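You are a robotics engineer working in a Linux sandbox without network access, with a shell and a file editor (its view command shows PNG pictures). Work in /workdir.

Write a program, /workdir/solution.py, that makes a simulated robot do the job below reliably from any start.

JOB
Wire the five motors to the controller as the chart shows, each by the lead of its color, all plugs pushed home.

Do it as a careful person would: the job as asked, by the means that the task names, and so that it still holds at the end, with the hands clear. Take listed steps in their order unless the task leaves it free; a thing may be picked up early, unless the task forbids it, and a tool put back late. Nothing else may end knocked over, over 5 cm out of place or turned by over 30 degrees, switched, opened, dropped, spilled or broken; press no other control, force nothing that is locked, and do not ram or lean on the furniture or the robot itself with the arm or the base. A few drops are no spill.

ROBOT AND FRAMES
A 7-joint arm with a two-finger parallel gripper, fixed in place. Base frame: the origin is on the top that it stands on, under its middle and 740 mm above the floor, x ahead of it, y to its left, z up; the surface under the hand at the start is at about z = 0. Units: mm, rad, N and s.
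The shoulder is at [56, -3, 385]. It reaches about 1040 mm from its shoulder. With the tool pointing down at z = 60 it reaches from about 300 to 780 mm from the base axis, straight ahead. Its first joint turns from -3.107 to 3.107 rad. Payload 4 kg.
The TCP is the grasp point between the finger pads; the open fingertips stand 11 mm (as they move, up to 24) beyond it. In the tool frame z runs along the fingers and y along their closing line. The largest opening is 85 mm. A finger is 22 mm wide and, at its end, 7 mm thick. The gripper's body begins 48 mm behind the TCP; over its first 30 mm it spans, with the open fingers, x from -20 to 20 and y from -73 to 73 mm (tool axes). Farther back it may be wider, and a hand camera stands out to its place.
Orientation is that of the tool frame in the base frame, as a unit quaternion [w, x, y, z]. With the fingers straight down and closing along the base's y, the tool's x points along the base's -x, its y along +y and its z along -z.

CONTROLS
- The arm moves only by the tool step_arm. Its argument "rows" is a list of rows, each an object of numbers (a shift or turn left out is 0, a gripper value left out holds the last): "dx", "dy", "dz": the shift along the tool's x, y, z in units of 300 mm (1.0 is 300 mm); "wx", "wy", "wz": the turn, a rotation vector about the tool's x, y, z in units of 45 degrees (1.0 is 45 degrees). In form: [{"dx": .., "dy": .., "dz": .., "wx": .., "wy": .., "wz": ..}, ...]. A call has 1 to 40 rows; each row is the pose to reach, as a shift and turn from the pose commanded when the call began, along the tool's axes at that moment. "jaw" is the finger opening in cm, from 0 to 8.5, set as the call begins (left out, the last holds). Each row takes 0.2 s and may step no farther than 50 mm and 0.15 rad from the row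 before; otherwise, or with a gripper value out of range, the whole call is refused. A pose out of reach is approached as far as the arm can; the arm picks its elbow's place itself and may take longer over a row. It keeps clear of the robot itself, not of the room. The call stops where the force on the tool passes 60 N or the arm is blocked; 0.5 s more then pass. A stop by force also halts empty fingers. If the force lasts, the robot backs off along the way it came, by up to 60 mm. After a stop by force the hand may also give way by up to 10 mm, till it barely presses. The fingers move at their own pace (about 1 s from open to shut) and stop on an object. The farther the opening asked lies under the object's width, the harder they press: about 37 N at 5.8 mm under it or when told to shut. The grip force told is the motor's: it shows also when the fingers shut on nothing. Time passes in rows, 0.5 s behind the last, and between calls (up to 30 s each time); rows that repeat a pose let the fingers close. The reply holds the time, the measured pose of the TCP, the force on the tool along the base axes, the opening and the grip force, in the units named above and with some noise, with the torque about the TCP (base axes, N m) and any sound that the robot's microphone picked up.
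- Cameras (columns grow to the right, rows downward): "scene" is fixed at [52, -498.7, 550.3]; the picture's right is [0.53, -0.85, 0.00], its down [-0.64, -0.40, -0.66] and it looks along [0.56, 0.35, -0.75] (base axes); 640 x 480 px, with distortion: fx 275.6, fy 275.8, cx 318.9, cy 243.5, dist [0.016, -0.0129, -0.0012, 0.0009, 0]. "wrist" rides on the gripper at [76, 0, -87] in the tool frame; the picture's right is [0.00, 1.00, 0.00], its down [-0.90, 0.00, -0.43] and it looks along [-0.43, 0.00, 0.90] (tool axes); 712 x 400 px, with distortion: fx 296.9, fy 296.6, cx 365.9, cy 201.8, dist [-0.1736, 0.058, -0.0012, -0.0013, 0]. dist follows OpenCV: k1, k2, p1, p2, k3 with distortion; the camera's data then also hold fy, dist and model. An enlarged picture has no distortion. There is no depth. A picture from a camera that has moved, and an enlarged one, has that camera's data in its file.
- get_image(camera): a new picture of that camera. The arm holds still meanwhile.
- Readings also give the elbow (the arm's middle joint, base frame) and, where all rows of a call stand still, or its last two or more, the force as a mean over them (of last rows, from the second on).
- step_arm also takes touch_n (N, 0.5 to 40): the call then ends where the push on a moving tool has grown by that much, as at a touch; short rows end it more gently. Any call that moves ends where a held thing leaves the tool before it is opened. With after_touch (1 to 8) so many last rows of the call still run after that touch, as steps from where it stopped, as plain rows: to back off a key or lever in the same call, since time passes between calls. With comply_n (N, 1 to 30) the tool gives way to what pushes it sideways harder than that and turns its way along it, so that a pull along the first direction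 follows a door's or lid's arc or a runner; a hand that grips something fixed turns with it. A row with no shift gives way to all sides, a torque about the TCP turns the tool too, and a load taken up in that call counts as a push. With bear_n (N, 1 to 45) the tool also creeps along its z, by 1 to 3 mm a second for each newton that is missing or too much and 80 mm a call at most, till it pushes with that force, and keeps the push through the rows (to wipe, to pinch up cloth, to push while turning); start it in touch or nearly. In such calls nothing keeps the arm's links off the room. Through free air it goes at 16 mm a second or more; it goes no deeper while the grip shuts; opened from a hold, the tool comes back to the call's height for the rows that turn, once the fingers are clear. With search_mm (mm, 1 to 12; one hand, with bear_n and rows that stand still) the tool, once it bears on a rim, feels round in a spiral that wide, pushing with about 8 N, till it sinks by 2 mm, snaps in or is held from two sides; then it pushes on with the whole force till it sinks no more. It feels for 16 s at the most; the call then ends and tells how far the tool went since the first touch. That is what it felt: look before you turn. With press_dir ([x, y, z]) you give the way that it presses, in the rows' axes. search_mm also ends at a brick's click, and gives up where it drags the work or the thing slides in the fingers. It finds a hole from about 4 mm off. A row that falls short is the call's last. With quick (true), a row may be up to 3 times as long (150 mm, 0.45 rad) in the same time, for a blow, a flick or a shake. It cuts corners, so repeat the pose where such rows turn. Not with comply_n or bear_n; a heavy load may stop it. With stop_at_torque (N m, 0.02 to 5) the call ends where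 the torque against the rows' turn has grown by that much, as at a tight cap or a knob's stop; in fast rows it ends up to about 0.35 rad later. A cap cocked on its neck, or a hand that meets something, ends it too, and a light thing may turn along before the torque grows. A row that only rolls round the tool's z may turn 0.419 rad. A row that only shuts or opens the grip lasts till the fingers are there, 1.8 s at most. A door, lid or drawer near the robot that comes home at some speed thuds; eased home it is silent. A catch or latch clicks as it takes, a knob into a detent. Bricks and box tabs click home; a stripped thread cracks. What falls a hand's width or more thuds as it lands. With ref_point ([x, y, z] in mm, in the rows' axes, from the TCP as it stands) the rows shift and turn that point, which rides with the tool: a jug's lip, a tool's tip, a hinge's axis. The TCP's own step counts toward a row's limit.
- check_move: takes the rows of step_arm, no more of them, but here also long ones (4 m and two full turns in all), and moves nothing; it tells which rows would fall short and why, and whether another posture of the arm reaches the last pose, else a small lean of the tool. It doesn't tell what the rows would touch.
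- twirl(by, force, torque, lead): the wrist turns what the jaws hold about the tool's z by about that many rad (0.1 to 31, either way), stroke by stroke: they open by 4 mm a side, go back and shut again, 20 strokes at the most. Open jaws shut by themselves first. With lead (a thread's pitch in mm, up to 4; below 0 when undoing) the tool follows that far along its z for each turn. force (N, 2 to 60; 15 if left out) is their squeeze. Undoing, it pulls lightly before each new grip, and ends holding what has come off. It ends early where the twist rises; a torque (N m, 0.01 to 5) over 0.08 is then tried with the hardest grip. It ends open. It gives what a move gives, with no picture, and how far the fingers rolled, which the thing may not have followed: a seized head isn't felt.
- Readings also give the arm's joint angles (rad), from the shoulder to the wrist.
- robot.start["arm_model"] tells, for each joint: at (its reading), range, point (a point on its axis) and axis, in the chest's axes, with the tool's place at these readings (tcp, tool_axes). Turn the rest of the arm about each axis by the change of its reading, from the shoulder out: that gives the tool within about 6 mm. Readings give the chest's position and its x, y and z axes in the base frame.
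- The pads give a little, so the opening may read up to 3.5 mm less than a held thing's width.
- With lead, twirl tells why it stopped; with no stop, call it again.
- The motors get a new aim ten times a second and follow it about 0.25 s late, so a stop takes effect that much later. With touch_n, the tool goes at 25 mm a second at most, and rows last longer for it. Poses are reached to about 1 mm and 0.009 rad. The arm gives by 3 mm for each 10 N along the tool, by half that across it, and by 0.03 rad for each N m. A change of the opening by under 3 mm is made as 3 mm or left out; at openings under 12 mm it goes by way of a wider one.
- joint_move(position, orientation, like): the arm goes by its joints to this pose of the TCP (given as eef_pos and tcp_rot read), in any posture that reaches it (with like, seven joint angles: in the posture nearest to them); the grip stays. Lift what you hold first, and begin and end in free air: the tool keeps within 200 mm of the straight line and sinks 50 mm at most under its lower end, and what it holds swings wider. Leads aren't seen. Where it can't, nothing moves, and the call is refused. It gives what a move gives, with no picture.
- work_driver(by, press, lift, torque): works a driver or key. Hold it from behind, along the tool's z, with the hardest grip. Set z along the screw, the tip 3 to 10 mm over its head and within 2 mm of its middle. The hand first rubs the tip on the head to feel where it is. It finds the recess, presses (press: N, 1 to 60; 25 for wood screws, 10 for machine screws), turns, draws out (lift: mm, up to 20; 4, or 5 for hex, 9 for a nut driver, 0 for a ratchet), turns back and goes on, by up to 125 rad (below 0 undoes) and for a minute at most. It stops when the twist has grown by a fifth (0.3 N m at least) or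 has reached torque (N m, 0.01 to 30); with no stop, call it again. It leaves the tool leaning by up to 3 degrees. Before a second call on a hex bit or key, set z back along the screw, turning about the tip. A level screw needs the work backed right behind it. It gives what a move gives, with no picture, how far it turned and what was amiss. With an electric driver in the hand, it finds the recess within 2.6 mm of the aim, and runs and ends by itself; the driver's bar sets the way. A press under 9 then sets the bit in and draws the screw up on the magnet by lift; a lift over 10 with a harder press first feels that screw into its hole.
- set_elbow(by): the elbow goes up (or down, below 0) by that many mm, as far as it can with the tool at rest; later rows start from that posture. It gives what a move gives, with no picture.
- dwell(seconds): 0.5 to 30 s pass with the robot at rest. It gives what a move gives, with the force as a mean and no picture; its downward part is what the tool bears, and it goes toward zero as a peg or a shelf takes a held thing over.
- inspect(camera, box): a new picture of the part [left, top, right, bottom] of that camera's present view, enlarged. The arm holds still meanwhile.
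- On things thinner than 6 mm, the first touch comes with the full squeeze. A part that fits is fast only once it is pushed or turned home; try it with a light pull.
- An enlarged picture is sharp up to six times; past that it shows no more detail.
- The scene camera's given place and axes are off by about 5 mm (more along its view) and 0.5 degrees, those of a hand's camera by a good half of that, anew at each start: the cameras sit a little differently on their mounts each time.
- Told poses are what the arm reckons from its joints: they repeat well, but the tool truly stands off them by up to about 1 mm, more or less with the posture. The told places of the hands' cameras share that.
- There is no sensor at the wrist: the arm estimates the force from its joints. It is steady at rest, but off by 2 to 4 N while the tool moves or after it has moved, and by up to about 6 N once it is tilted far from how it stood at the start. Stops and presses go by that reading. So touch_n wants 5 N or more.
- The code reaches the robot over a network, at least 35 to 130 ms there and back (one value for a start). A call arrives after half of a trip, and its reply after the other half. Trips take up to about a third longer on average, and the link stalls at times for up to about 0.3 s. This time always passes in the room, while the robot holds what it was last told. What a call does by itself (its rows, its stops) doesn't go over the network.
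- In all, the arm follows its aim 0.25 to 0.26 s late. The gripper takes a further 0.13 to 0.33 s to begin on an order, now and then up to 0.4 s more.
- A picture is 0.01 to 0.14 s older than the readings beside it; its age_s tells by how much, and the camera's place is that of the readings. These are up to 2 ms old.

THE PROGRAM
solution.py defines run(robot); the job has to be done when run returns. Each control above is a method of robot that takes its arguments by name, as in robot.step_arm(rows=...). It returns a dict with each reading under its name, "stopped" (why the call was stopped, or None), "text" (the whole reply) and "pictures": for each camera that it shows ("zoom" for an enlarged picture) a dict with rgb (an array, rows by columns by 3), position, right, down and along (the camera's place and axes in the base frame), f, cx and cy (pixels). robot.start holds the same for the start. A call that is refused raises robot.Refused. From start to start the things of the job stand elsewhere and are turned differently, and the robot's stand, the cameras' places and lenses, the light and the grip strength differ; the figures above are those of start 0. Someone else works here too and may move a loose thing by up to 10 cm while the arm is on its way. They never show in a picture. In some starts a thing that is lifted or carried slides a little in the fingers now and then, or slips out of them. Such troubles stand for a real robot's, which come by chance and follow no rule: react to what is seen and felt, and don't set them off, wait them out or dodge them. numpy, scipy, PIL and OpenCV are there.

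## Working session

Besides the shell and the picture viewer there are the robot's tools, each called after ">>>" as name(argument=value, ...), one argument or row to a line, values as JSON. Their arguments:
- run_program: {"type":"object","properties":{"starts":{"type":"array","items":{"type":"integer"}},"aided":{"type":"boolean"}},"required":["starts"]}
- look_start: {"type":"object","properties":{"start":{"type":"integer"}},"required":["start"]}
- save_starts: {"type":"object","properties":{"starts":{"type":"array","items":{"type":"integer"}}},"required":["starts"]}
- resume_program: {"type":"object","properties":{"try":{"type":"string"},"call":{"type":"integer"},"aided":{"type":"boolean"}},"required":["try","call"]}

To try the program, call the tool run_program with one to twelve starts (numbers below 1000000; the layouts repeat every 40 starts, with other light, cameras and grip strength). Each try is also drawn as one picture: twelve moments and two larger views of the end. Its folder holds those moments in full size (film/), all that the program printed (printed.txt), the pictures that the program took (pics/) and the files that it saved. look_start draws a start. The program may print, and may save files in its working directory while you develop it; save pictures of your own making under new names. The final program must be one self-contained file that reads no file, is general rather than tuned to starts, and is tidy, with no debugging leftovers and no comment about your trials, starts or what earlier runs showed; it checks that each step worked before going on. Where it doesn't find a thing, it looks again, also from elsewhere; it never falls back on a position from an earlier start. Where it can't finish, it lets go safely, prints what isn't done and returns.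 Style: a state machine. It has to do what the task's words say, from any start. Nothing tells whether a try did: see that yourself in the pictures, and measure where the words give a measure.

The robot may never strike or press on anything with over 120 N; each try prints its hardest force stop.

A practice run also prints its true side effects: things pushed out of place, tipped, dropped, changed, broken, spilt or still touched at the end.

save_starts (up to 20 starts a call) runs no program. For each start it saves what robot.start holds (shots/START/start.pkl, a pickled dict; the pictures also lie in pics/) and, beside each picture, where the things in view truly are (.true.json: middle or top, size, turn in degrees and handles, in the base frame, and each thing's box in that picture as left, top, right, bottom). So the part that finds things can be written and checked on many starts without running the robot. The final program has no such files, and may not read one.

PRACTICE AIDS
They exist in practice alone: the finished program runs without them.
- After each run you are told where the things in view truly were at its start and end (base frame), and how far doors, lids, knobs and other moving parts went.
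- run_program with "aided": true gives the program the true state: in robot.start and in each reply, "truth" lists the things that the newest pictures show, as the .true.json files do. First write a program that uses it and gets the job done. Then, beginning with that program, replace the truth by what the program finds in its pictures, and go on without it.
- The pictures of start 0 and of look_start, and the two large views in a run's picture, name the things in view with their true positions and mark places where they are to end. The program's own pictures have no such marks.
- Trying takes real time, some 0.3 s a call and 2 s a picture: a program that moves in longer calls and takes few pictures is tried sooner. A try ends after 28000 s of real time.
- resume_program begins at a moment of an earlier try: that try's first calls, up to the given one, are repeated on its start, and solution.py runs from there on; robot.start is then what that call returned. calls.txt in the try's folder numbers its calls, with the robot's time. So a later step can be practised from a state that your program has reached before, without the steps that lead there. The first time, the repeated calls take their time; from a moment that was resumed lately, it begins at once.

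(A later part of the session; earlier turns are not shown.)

```bash
cd /workdir && ls && wc -l src/*.py && cat build.sh && cat runs/046_start81/printed.txt | tail -20 && cat runs/046_start94/printed.txt | tail
```

```text
ba0.py
base.py
benches.pkl
build.sh
cam.py
chk.py
colstat.py
dev_common.py
dev_job.py
ed.py
lg.py
mkx.py
montage.py
old
pics
pushes.py
rigfind.py
rigs.pkl
runs
shots
showlog.py
solution.py
src
start0
t_3d.py
t_al.py
t_boot.py
t_boot2.py
t_cast.py
t_cast2.py
t_cast3.py
t_cast4.py
t_cast5.py
t_ch.py
t_cl.py
t_col.py
t_cov.py
t_dims.py
t_edge.py
t_elb.py
t_find.py
t_h2.py
t_h3.py
t_h4.py
t_held.py
t_j.py
t_j2.py
t_lay.py
t_model.py
t_n.py
t_n2.py
t_ord.py
t_ord2.py
t_p.py
t_ped.py
t_plug.py
t_plug2.py
t_rig.py
t_seat.py
t_st.py
t_top.py
t_u.py
t_x.py
tb.py
tr.py
v
vv.py
vw.py
x1.py
x2.py
x3.py
x4.py
x5.py
x6.py
x7.py
x8.py
  153 src/a_geom.py
   54 src/b_colour.py
  149 src/c_rig.py
   80 src/c_text.py
  259 src/d_plug.py
  204 src/e_arm.py
  150 src/f_bench.py
  434 src/g_plan.py
  489 src/h_job.py
 1972 total
cd /workdir; if [ "$1" = final ]; then cat src/[a-z]_*.py > solution.py; python chk.py -u; else cat src/[a-z]_*.py dev_job.py > solution.py; python chk.py; fi
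o9^ o4 y8^ y3 g1 g6 r0^ rM r5b bC POP P8 P4 o9!lin o9 b7^ bM ? ? ? b7^U bB bB b7^U bB b7^U ? ? ? b7^U bB b7^U b2 | seated 10 snapped 10 gaps 0.7..1.2 cpu 163 elbow 423 J15 short 0
g6 g1 r5^ r0 b2b^!lin b2 b7 o4^ o9b yB y3^ yM yM yM yM y3^U yB y3^U yB yC y8b | seated 10 snapped 10 gaps 0.6..0.9 cpu 141 elbow 325 J2 short 0
```

```bash
cd /workdir && cat src/h_job.py
```

```text
# ---------------------------------------------------------------- the job

MOST_GRASPS = 40
MOST_REMEDIES = 8
MOST_REFUSALS = 3
# how far a plug that snapped in may seem to stand out, before and after it is pressed once more
SNUG_GAP, LARGEST_GAP = 1.4, 3.0
PULL_LIMIT = 12.0
SMALL_CONTORTION, LARGE_CONTORTION = 0.35, 1.2
HIGH_POSE = Pose([40, -200, 400], hand_axes(np.pi / 2))
# the openings at which the fingers hold each part
HOLDING = {"body": (16.5, 22.5), "boot": (5.0, 9.0), "cord": (1.0, 6.0), "bow": (1.0, 6.0)}
SQUARELY_HELD = 18.6
SHEDDING_OPENING = 60.0
# forces in N, and turns about the socket's mouth that free a nose which has caught
PRESSES = [(10, (0, 0, 0)), (20, (0, 0, 0)), (28, (0, 0, 0)), (28, (0, -0.07, 0)), (28, (0, 0.07, 0)),
           (28, (0.07, 0, 0)), (34, (0, 0, 0))]
FIRM_PRESSES = PRESSES[:3] + [(36, (0, 0, 0)), (36, (0, -0.07, 0)), (36, (0, 0.07, 0)), (44, (0, 0, 0))]
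PUSH_OFFSETS = [UP * z for z in (0, 1.2, -1.2)]
# other places to look from when a look was in vain: (shift along the rail, height, and zoom or distance)
CHART_VARIANTS = [(0, 330, 1.6), (70, 300, 2.0), (-70, 300, 2.0), (160, 360, 1.6), (-160, 360, 1.6), (0, 270, 1.2)]
SURVEY_VARIANTS = [(0, 330, 80), (-80, 280, 110), (80, 280, 40), (0, 420, 100)]


class Job:
    """The state machine: each state is a method that returns the next one."""

    def __init__(self, robot):
        self.robot = robot
        self.arm = Arm(robot)
        self.rig = None
        self.socket_views = []
        self.wiring = {}
        self.seated = {}
        self.planner = Planner(self.arm, self.wiring, self.seated)
        self.bench = self.plan = self.grip = self.socket = self.mouth = None
        self.grasps = self.vain_surveys = self.held_opening = self.pushes = self.refusals = 0
        self.tries = Counter()
        self.remedies = Counter()
        self.gaps = {}
        self.snapped = set()

    def run(self):
        state = self.find_rig
        while state:
            try:
                state = state()
            except self.robot.Refused as refusal:
                print(f"The robot refused a call: {refusal}")
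                self.refusals += 1
                state = self.report if state in (self.let_go, self.leave) else self.let_go

    # ---- helpers

    def go(self, goal, **options):
        """Travel to a pose over everything in the way; False if the tool didn't get there."""
        arm = self.arm
        for again in (True, False):
            if not arm.move(*self.planner.route(goal), rest=1, **options) and "touch_n" in options:
                return False
            if arm.is_at(goal):
                return True
            if again and not arm.is_gripping and arm.contortion() > LARGE_CONTORTION:
                self.straighten()
        return False

    def straighten(self):
        """Bring the arm back to its plain posture; if it is far from that, high over the bench."""
        arm = self.arm
        if arm.contortion() < LARGE_CONTORTION:
            arm.straighten(arm.pose)
        else:
            arm.move(arm.pose.shifted(UP * max(0, 240 - arm.pose.p[2])), HIGH_POSE)
            arm.straighten(HIGH_POSE)

    def look_at(self, target, height, behind, zoom=None):
        for pose in self.planner.viewpoints(target, height, behind):
            self.go(pose)
        return self.arm.look(target, zoom) if zoom else self.arm.look()

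    def face(self, eye, target, lean):
        """Bring the camera to about this place, the hand leaning toward the rig."""
        axes = hand_axes(np.pi / 2, lean)
        for pose in self.planner.tilted(Pose(eye - axes @ self.arm.mount.p, axes), np.array(target, float)):
            self.go(pose)

    def withdraw(self, opening):
        """Let go, and draw the fingers back along themselves."""
        self.arm.grip(opening + 1)
        clear = self.arm.pose @ Pose([0, 0, -25], np.eye(3))
        self.arm.move(clear, clear.shifted(35 * UP), pace=15)

    def hoist(self, laying):
        """Lift a whole lead clear of the others, and take it through the poses from which it is laid down."""
        arm = self.arm
        clear = np.minimum(arm.pose.p, [np.inf, -100, np.inf])
        aloft = self.planner.aloft(clear, HANGING_HEIGHT, arm.split(arm.pose)[0]) or laying
        return (arm.move(aloft[0], pace=25, touch_n=PULL_LIMIT) and arm.move(laying[0], pace=16, rest=1)
                and arm.move(*laying[1:], pace=20))

    def failed(self):
        self.planner.failures.append((self.plan.part, self.plan.handle.p))

    def is_holding(self):
        """Whether the opening fits the part; to move a lead, the cord next to it will do as well."""
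        low, high = HOLDING[self.plan.part]
        return (HOLDING["cord"][0] if self.socket is None else low) < self.arm.opening < high

    def seat_tool(self, mouth):
        return seat_pose(mouth) @ self.grip.inverse()

    def grip_is_good(self, view):
        """Whether the plug alone is in the fingers and can go in as it is held; its body is measured anew."""
        arm, plan = self.arm, self.plan
        pose = arm.pose @ self.grip
        if not self.is_holding():
            return False
        if plan.part == "boot":
            pose = boot_held_plug(view, plan.plug.colour, pose, arm.pose)
            if pose is None or arm.opening < max(6.8, self.held_opening - 0.7):
                return False
        else:
            pose, found = held_plug(view, plan.plug.colour, pose, HELD if plan.plug.lies_flat else HELD_ASKEW)
            if found < 0.6 or arm.opening > SQUARELY_HELD or crossed_share(view, plan.plug.colour, pose) > 0.08:
                return False
        self.grip = arm.pose.inverse() @ pose
        return self.planner.allows_plugging(self.grip, self.socket, plan.opening, -3)

    # ---- getting to know the place

    def find_rig(self):
        arm = self.arm
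        score, rig = max((find_rig(View(picture)) for picture in self.robot.start["pictures"].values()),
                         key=lambda guess: guess[0])
        here = arm.pose
        arm.move(here.shifted(UP * max(0, 340 - here.p[2])))
        lookouts = [Pose(rig.out([30, -50, 340]), hand_axes(heading_of(rig.R[:, 1])))] if score > SURE_RIG else []
        bearing = arm.bearing(arm.pose)
        for swing in (0, 0.7, -0.7, 1.4, -1.4, 2.1, -2.1):
            way = bearing * (1 - min(1, abs(swing))) + swing
            lookouts += [Pose(arm.shoulder * [1, 1, 0] + 430 * level(way) + 400 * UP, hand_axes(way + np.pi + side))
                         for side in (-1.2, 1.2)]
        for lookout in lookouts:
            arm.move(lookout, rest=1)
            score, self.rig = find_rig(arm.look())
            if score > SURE_RIG and self.calibrated():
                return self.align
        print("The controller and the motors were not found.")
        return self.report

    def calibrated(self):
        """Look at the sockets from several sides, and work in the rig's frame if they are where it has them."""
        arm = self.arm

        def at(x, y, z, swing=0.0):
            return Pose(self.rig.out([x, y, z]), hand_axes(heading_of(self.rig.R[:, 1]) + swing))

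        arm.move(at(30, -70, max(340, arm.pose.p[2])), at(30, -40, 250), rest=1)
        view = arm.look()
        score, self.rig = find_rig(view)
        if score > SURE_RIG:
            arm.gains = white_balance(view, self.rig.out(BENCH_PATCH))
            views = self.socket_views = []
            for swing, distance, z in ((0, 110, 150), (-0.6, 75, 80), (0, 60, 75), (0.6, 75, 80)):
                arm.move(at(distance * np.sin(swing), -distance * np.cos(swing), z, swing), rest=2)
                views.append(arm.look(self.rig.out(SOCKETS[2]), 2.5))
            rig, error, agreeing = calibrate(views, self.rig)
            if agreeing >= 9:
                arm.frame, arm.camera_error = rig, error
                return True
        arm.move(arm.pose.shifted(UP * (400 - arm.pose.p[2])))
        return False

    def align(self):
        """Look at the motors' sockets at both ends of the rail, which settles its heading."""
        arm = self.arm
        for view in self.socket_views:
            view.told = arm.frame.inverse() @ view.told
        ends = [self.look_at(motors.mean(0), 150, 150, 2.3) for motors in (SOCKETS[5:7], SOCKETS[7:])]
        correction, error, agreeing = calibrate(self.socket_views + ends, BASE)
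        if agreeing >= 9:
            arm.frame, arm.camera_error = arm.frame @ correction, error
        return self.read_chart

    def read_chart(self):
        """Match the letters on the chart with those on the controller and behind the motors."""
        arm = self.arm
        arm.grip(WIDEST_OPENING)
        for shift, height, zoom in CHART_VARIANTS:
            self.face([30 + shift / 3, -215, height], [30, 30, 90], 0.6)
            views = [arm.look([x, 30, 90], 3.0) for x in (-178, 0, 210)]
            letters = [socket_letter(views, socket) for socket in range(len(SOCKETS))]
            self.face([30 + shift / 2, -130, height + 70], [30 + shift, 220, 130], 0.75)
            self.wiring.update(read_wiring(arm.look([30 + shift, 220, 130], zoom), letters) or {})
            if self.wiring:
                arm.grip(OPENINGS["body"])
                return self.survey
        print("The chart could not be read.")
        return self.leave

    # ---- choosing

    def survey(self):
        """Look over the bench; after a look in vain, from other places."""
        if "pop" in self.arm.heard:
            self.arm.heard.discard("pop")
            self.gaps.clear()
            return self.check_all
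        if len(self.seated) == len(SOCKETS):
            return self.check_all
        shift, height, behind = SURVEY_VARIANTS[self.vain_surveys]
        spots = [np.array([x + shift, -135, 0]) for x in (-200, 40, 280)]
        views = []
        for spot in spots if self.arm.pose.p[0] < 40 else spots[::-1]:
            views.append(self.look_at(spot, height, behind))
            if len(views) == 2 and self.arm.contortion() > SMALL_CONTORTION:
                self.straighten()
        wanted = {colour: len(self.planner.free_sockets(colour)) for colour in self.wiring}
        self.bench = Bench(views, {colour: count for colour, count in wanted.items() if count}, self.seated)
        return self.choose

    def choose(self):
        if self.grasps >= MOST_GRASPS:
            return self.leave
        self.plan = self.planner.choose(self.bench)
        if self.plan is None or self.plan.last_resort and self.vain_surveys < 2:
            self.vain_surveys += 1
            return self.survey if self.vain_surveys < len(SURVEY_VARIANTS) else self.leave
        return self.grasp if self.plan.plug.seen_close else self.look_closely

    def look_closely(self):
        """See from three sides how the chosen plug lies now, and what is next to it."""
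        old, views = self.plan.plug, []
        centre = old.plan_view.out([-15, 0, 0])
        for pose in self.planner.viewpoints(centre, 185, 32, CLOSE_LOOK_SWINGS):
            if self.go(pose):
                views.append(self.arm.look(centre, 1.7))
        if len(views) < 3:
            old.seen_close = True
            return self.choose
        found, pose = resting_plug(views, old.colour, old.pose.p)
        if found < 0.5:
            self.grasps += 1
            self.planner.failures.append(("look", old.pose.p))
            self.planner.fumbles[old.colour] += 1
            return self.survey
        if pose.p[2] < 7 and pose.R[2, 2] > 0.998:
            pose = flat_pose(*pose.p[:2], heading_of(pose.R[:, 0]), BODY_HALF[2])
        plugs = self.bench.plugs
        plugs[plugs.index(old)] = Plug(old.colour, pose, cord_points(views, centre), True, old.end)
        return self.choose

    # ---- handling

    def grasp(self):
        arm, plan = self.arm, self.plan
        self.grasps += 1
        self.vain_surveys = self.pushes = self.held_opening = 0
        self.planner.fumbles[plan.plug.colour] = 0 if plan.last_resort else self.planner.fumbles[plan.plug.colour] + 1
        self.socket = plan.socket
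        self.gaps.clear()
        tool, down = plan.tool, plan.tool.R[:, 2]
        planned = tip_height(tool, plan.opening)
        if not self.go(tool.shifted(-HOVER * down)):
            self.failed()
            return self.survey
        arm.grip(plan.opening)
        arm.move(tool.shifted(-30 * down), pace=15, rest=1)
        touched = not arm.move(tool.shifted(4 * (planned < 0.5) * down), pace=3, rest=1, touch_n=6)
        height = tip_height(arm.pose, plan.opening)
        if height > max(planned + 2, plan.handle.p[2] - 1):
            self.failed()
            self.withdraw(plan.opening)
            return self.survey
        handle = plan.handle.shifted(UP * height * (touched and height < 2))
        if plan.part == "boot" and plan.socket is not None:
            # bring the fingers' edges up against the plug's back, which then takes the push
            advance = BOOT_ADVANCE * plan.plug.plan_view.R[:, 0]
            arm.move(arm.pose.shifted(0.5 * UP + advance), pace=2, rest=1)
            handle = handle.shifted(advance / 2)
        elif touched and height > 2:
            arm.move(arm.pose.shifted(UP))
        arm.grip(0)
        self.held_opening = arm.opening
        grip = arm.pose.inverse() @ handle
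        self.grip = between_pads(grip) if plan.part == "body" else Pose(grip.p * [1, 0, 1], grip.R)
        if not self.is_holding():
            self.failed()
            self.withdraw(max(plan.opening, arm.opening + 5))
            return self.rise
        return self.unplug if plan.socket in self.seated else self.lift

    def unplug(self):
        """Pull a plug straight out of its socket."""
        arm = self.arm
        pulled = arm.move(arm.pose.shifted(-20 * AHEAD), pace=3, rest=1, touch_n=40)
        if not (pulled and self.is_holding()):
            arm.move(self.plan.tool)
            self.withdraw(self.plan.opening)
            return self.check_seat
        del self.seated[self.socket]
        self.snapped.discard(self.socket)
        arm.heard.discard("pop")
        arm.move(arm.pose.shifted(-30 * AHEAD), pace=10)
        return self.carry

    def lift(self):
        """Raise the plug, drawing it out from under the sockets or a cord that lies on it, and see how it is held."""
        arm, plan = self.arm, self.plan
        x, y, _ = plan.plug.pose.out(PLUG_PARTS["nose"][0]).max(0)
        out = arm.pose.shifted(2 * UP - AHEAD * max(0, y - NEAR_SOCKETS) * (RAIL_ENDS[0] < x < RAIL_ENDS[1]))
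        clear = out @ Pose([0, 0, -13], np.eye(3))
        lifted = arm.move(out, clear, *self.planner.way_up(plan, clear), pace=5, rest=1, touch_n=PULL_LIMIT)
        if lifted and plan.socket is not None and self.grip_is_good(arm.look((arm.pose @ self.grip).p, 3.4)):
            return self.carry
        self.failed()
        return self.lay_down

    def carry(self):
        """Bring the plug to a place before its socket, if need be with the whole lead hanging from it."""
        arm, plan = self.arm, self.plan
        seat = self.seat_tool(SOCKETS[self.socket])
        above = seat.shifted(-(STANDOFF + 5) * AHEAD + 45 * UP)
        if plan.laying:
            self.planner.layings_used[plan.laying_key] += 1
            arrived = self.hoist(plan.laying + (above,))
        else:
            arrived = self.go(above, pace=25)
        if arrived:
            return self.line_up
        self.failed()
        return self.lay_down

    def line_up(self):
        """Find the plug and the socket's mouth in one picture, from where the nose shows against the bench."""
        arm, self.mouth = self.arm, SOCKETS[self.socket]
        standoff = self.seat_tool(self.mouth).shifted(-STANDOFF * AHEAD)
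        arrived = arm.move(standoff, pace=12, rest=2) and arm.is_at(standoff)
        view = arm.look(self.mouth - 46 * AHEAD, 2.7)
        if not (arrived and self.grip_is_good(view)):
            self.failed()
            return self.lay_down
        pixel = find_socket(view, BASE, self.mouth, 3)
        if pixel is not None:
            ray = view.rays(pixel)[0]
            self.mouth = view.pose.p + ray * (ray @ (self.mouth - view.pose.p))
        return self.push

    def push(self):
        arm, plan, socket = self.arm, self.plan, self.socket
        mouth = self.mouth + PUSH_OFFSETS[self.tries[socket] // (1 + (plan.part == "boot")) % len(PUSH_OFFSETS)]
        seat = self.seat_tool(mouth)
        self.tries[socket] += 1
        self.pushes += 1
        arm.move(seat.shifted(-16 * AHEAD), seat.shifted(-13 * AHEAD), pace=8, rest=2)
        if arm.press(seat, AHEAD, mouth, PRESSES):
            self.snapped.add(socket)
        elif self.is_holding():
            # a plug that seems nearly in is only tried with a light pull
            pull = 8 if (seat.p - arm.pose.p) @ AHEAD < 5 else 30
            if arm.move(seat.shifted(-18 * AHEAD), pace=3, touch_n=pull) and self.is_holding():
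                if plan.part == "body" and self.pushes < len(PUSH_OFFSETS):
                    return self.line_up
                arm.move(seat.shifted(-STANDOFF * AHEAD), pace=12)
                self.planner.misses[socket, plan.part] += 1
                return self.lay_down
        self.seated[socket] = plan.plug.colour
        self.planner.fumbles[plan.plug.colour] = 0
        self.withdraw(plan.opening)
        return self.survey if socket in self.snapped else self.check_seat

    def lay_down(self):
        arm, plan = self.arm, self.plan
        if arm.opening > 1:
            place = self.planner.resting_place(plan, self.grip, self.bench) or plan.tool
            ahead = (place @ self.grip).R[:, 0] * min(plan.length, 45)
            # dragged along the bench, a loose lead would slip under the wired ones
            if plan.socket is None and self.seated and plan.plug.colour not in self.seated.values():
                laying = self.planner.laying_toward(place, place @ self.grip)
                if laying:
                    self.hoist(laying)
            if self.go(place.shifted(50 * UP + ahead), pace=25, touch_n=PULL_LIMIT):
                arm.move(place.shifted(15 * UP), pace=10)
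            else:
                place = Pose(np.r_[arm.pose.p[:2], place.p[2]], arm.pose.R)
            arm.move(place.shifted(0.5 * UP), pace=3, touch_n=6)
        self.withdraw(plan.opening + 9)
        return self.rise

    def rise(self):
        """Go up with the fingers upright and apart, so that a lead that has caught on one of them slides off."""
        arm = self.arm
        place, heading = np.minimum(arm.pose.p, [np.inf, -60, np.inf]), arm.split(arm.pose)[0]
        for swing in (0, 0.8, -0.8):
            arm.move(*self.planner.aloft(place, 130, heading + swing), pace=20)
            arm.grip(SHEDDING_OPENING)
            if arm.move(*self.planner.aloft(place, 240, heading + swing), pace=20, touch_n=PULL_LIMIT):
                break
        arm.grip(OPENINGS["body"])
        return self.survey

    # ---- making sure

    def check_seat(self):
        """Look whether a plug is in its socket, and how far it stands out."""
        socket = self.socket
        seat = seat_pose(SOCKETS[socket])
        for behind in (65, 30):
            gap = seated_plug(self.look_at(seat.p, 175, behind, 3.0), self.seated[socket], seat)
            if gap is not None:
                break
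        else:
            del self.seated[socket]
            self.snapped.discard(socket)
            self.gaps.pop(socket, None)
            return self.check_all
        pressed_again = socket in self.gaps
        self.gaps[socket] = gap
        if pressed_again and gap > LARGEST_GAP:
            self.snapped.discard(socket)
        if socket in self.snapped and (gap < SNUG_GAP or pressed_again) or self.remedies[socket] >= MOST_REMEDIES:
            return self.check_all
        self.remedies[socket] += 1
        return self.press_home if socket in self.snapped or self.remedies[socket] % 3 else self.begin_anew

    def press_home(self):
        """Push on the back of a plug that is part way in, with the fingers astride its boot."""
        arm, socket, opening = self.arm, self.socket, OPENINGS["boot"]
        seat, gap = seat_pose(SOCKETS[socket]), self.gaps[socket]
        tools = (grasp_pose(seat, hand_axes(0, 0, roll), opening, -BODY_HALF[0], 7) for roll in BOOT_ROLLS)
        for tool in filter(lambda tool: arm.can_reach(tool, 8), tools):
            behind = tool.shifted(-(gap + 4) * AHEAD)
            self.go(behind.shifted(-45 * tool.R[:, 2]))
            arm.grip(opening)
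            if arm.move(behind, pace=4, touch_n=8):
                arm.grip(9)
                if arm.press(tool, AHEAD, SOCKETS[socket], FIRM_PRESSES):
                    self.snapped.add(socket)
                arm.move(arm.pose.shifted(-2 * AHEAD))
            self.withdraw(opening)
            break
        return self.check_seat

    def begin_anew(self):
        """Set about pulling out a plug that won't go home, to put it in afresh."""
        self.plan = self.planner.unplugging_plan(self.socket, self.gaps[self.socket])
        return self.grasp if self.plan else self.check_seat

    def check_all(self):
        """Look at the plugs that haven't been seen in their sockets since the last one was handled."""
        unchecked = [socket for socket in self.seated if socket not in self.gaps]
        if unchecked:
            self.socket = min(unchecked, key=lambda socket: abs(SOCKETS[socket, 0] - self.arm.pose.p[0]))
            return self.check_seat
        return self.leave if len(self.seated) == len(SOCKETS) and "pop" not in self.arm.heard else self.survey

    # ---- ending

    def let_go(self):
        """Set down whatever is in the fingers, right where they are."""
        arm = self.arm
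        if arm.is_gripping:
            arm.move(arm.pose.shifted(-UP * tip_height(arm.pose, arm.opening)), pace=5, touch_n=6)
        self.withdraw(max(arm.opening, OPENINGS["body"]) - 1)
        if not self.wiring:
            return self.report
        return self.survey if self.refusals < MOST_REFUSALS else self.leave

    def leave(self):
        for pose in self.planner.viewpoints(BENCH_MIDDLE, 380, 60):
            self.go(pose)
        return self.report

    def report(self):
        if not self.wiring:
            print("Not done: no lead is plugged in.")
        for colour, sockets in self.wiring.items():
            for socket, end in zip(sockets, ("controller", "motor")):
                if socket not in self.seated:
                    print(f"Not done: the {colour} lead is not plugged into the {end}.")
                elif socket not in self.snapped or self.gaps.get(socket, 0) > LARGEST_GAP:
                    print(f"Not done: the {colour} plug is not home in the {end}.")
        return None


def run(robot):
    Job(robot).run()
```

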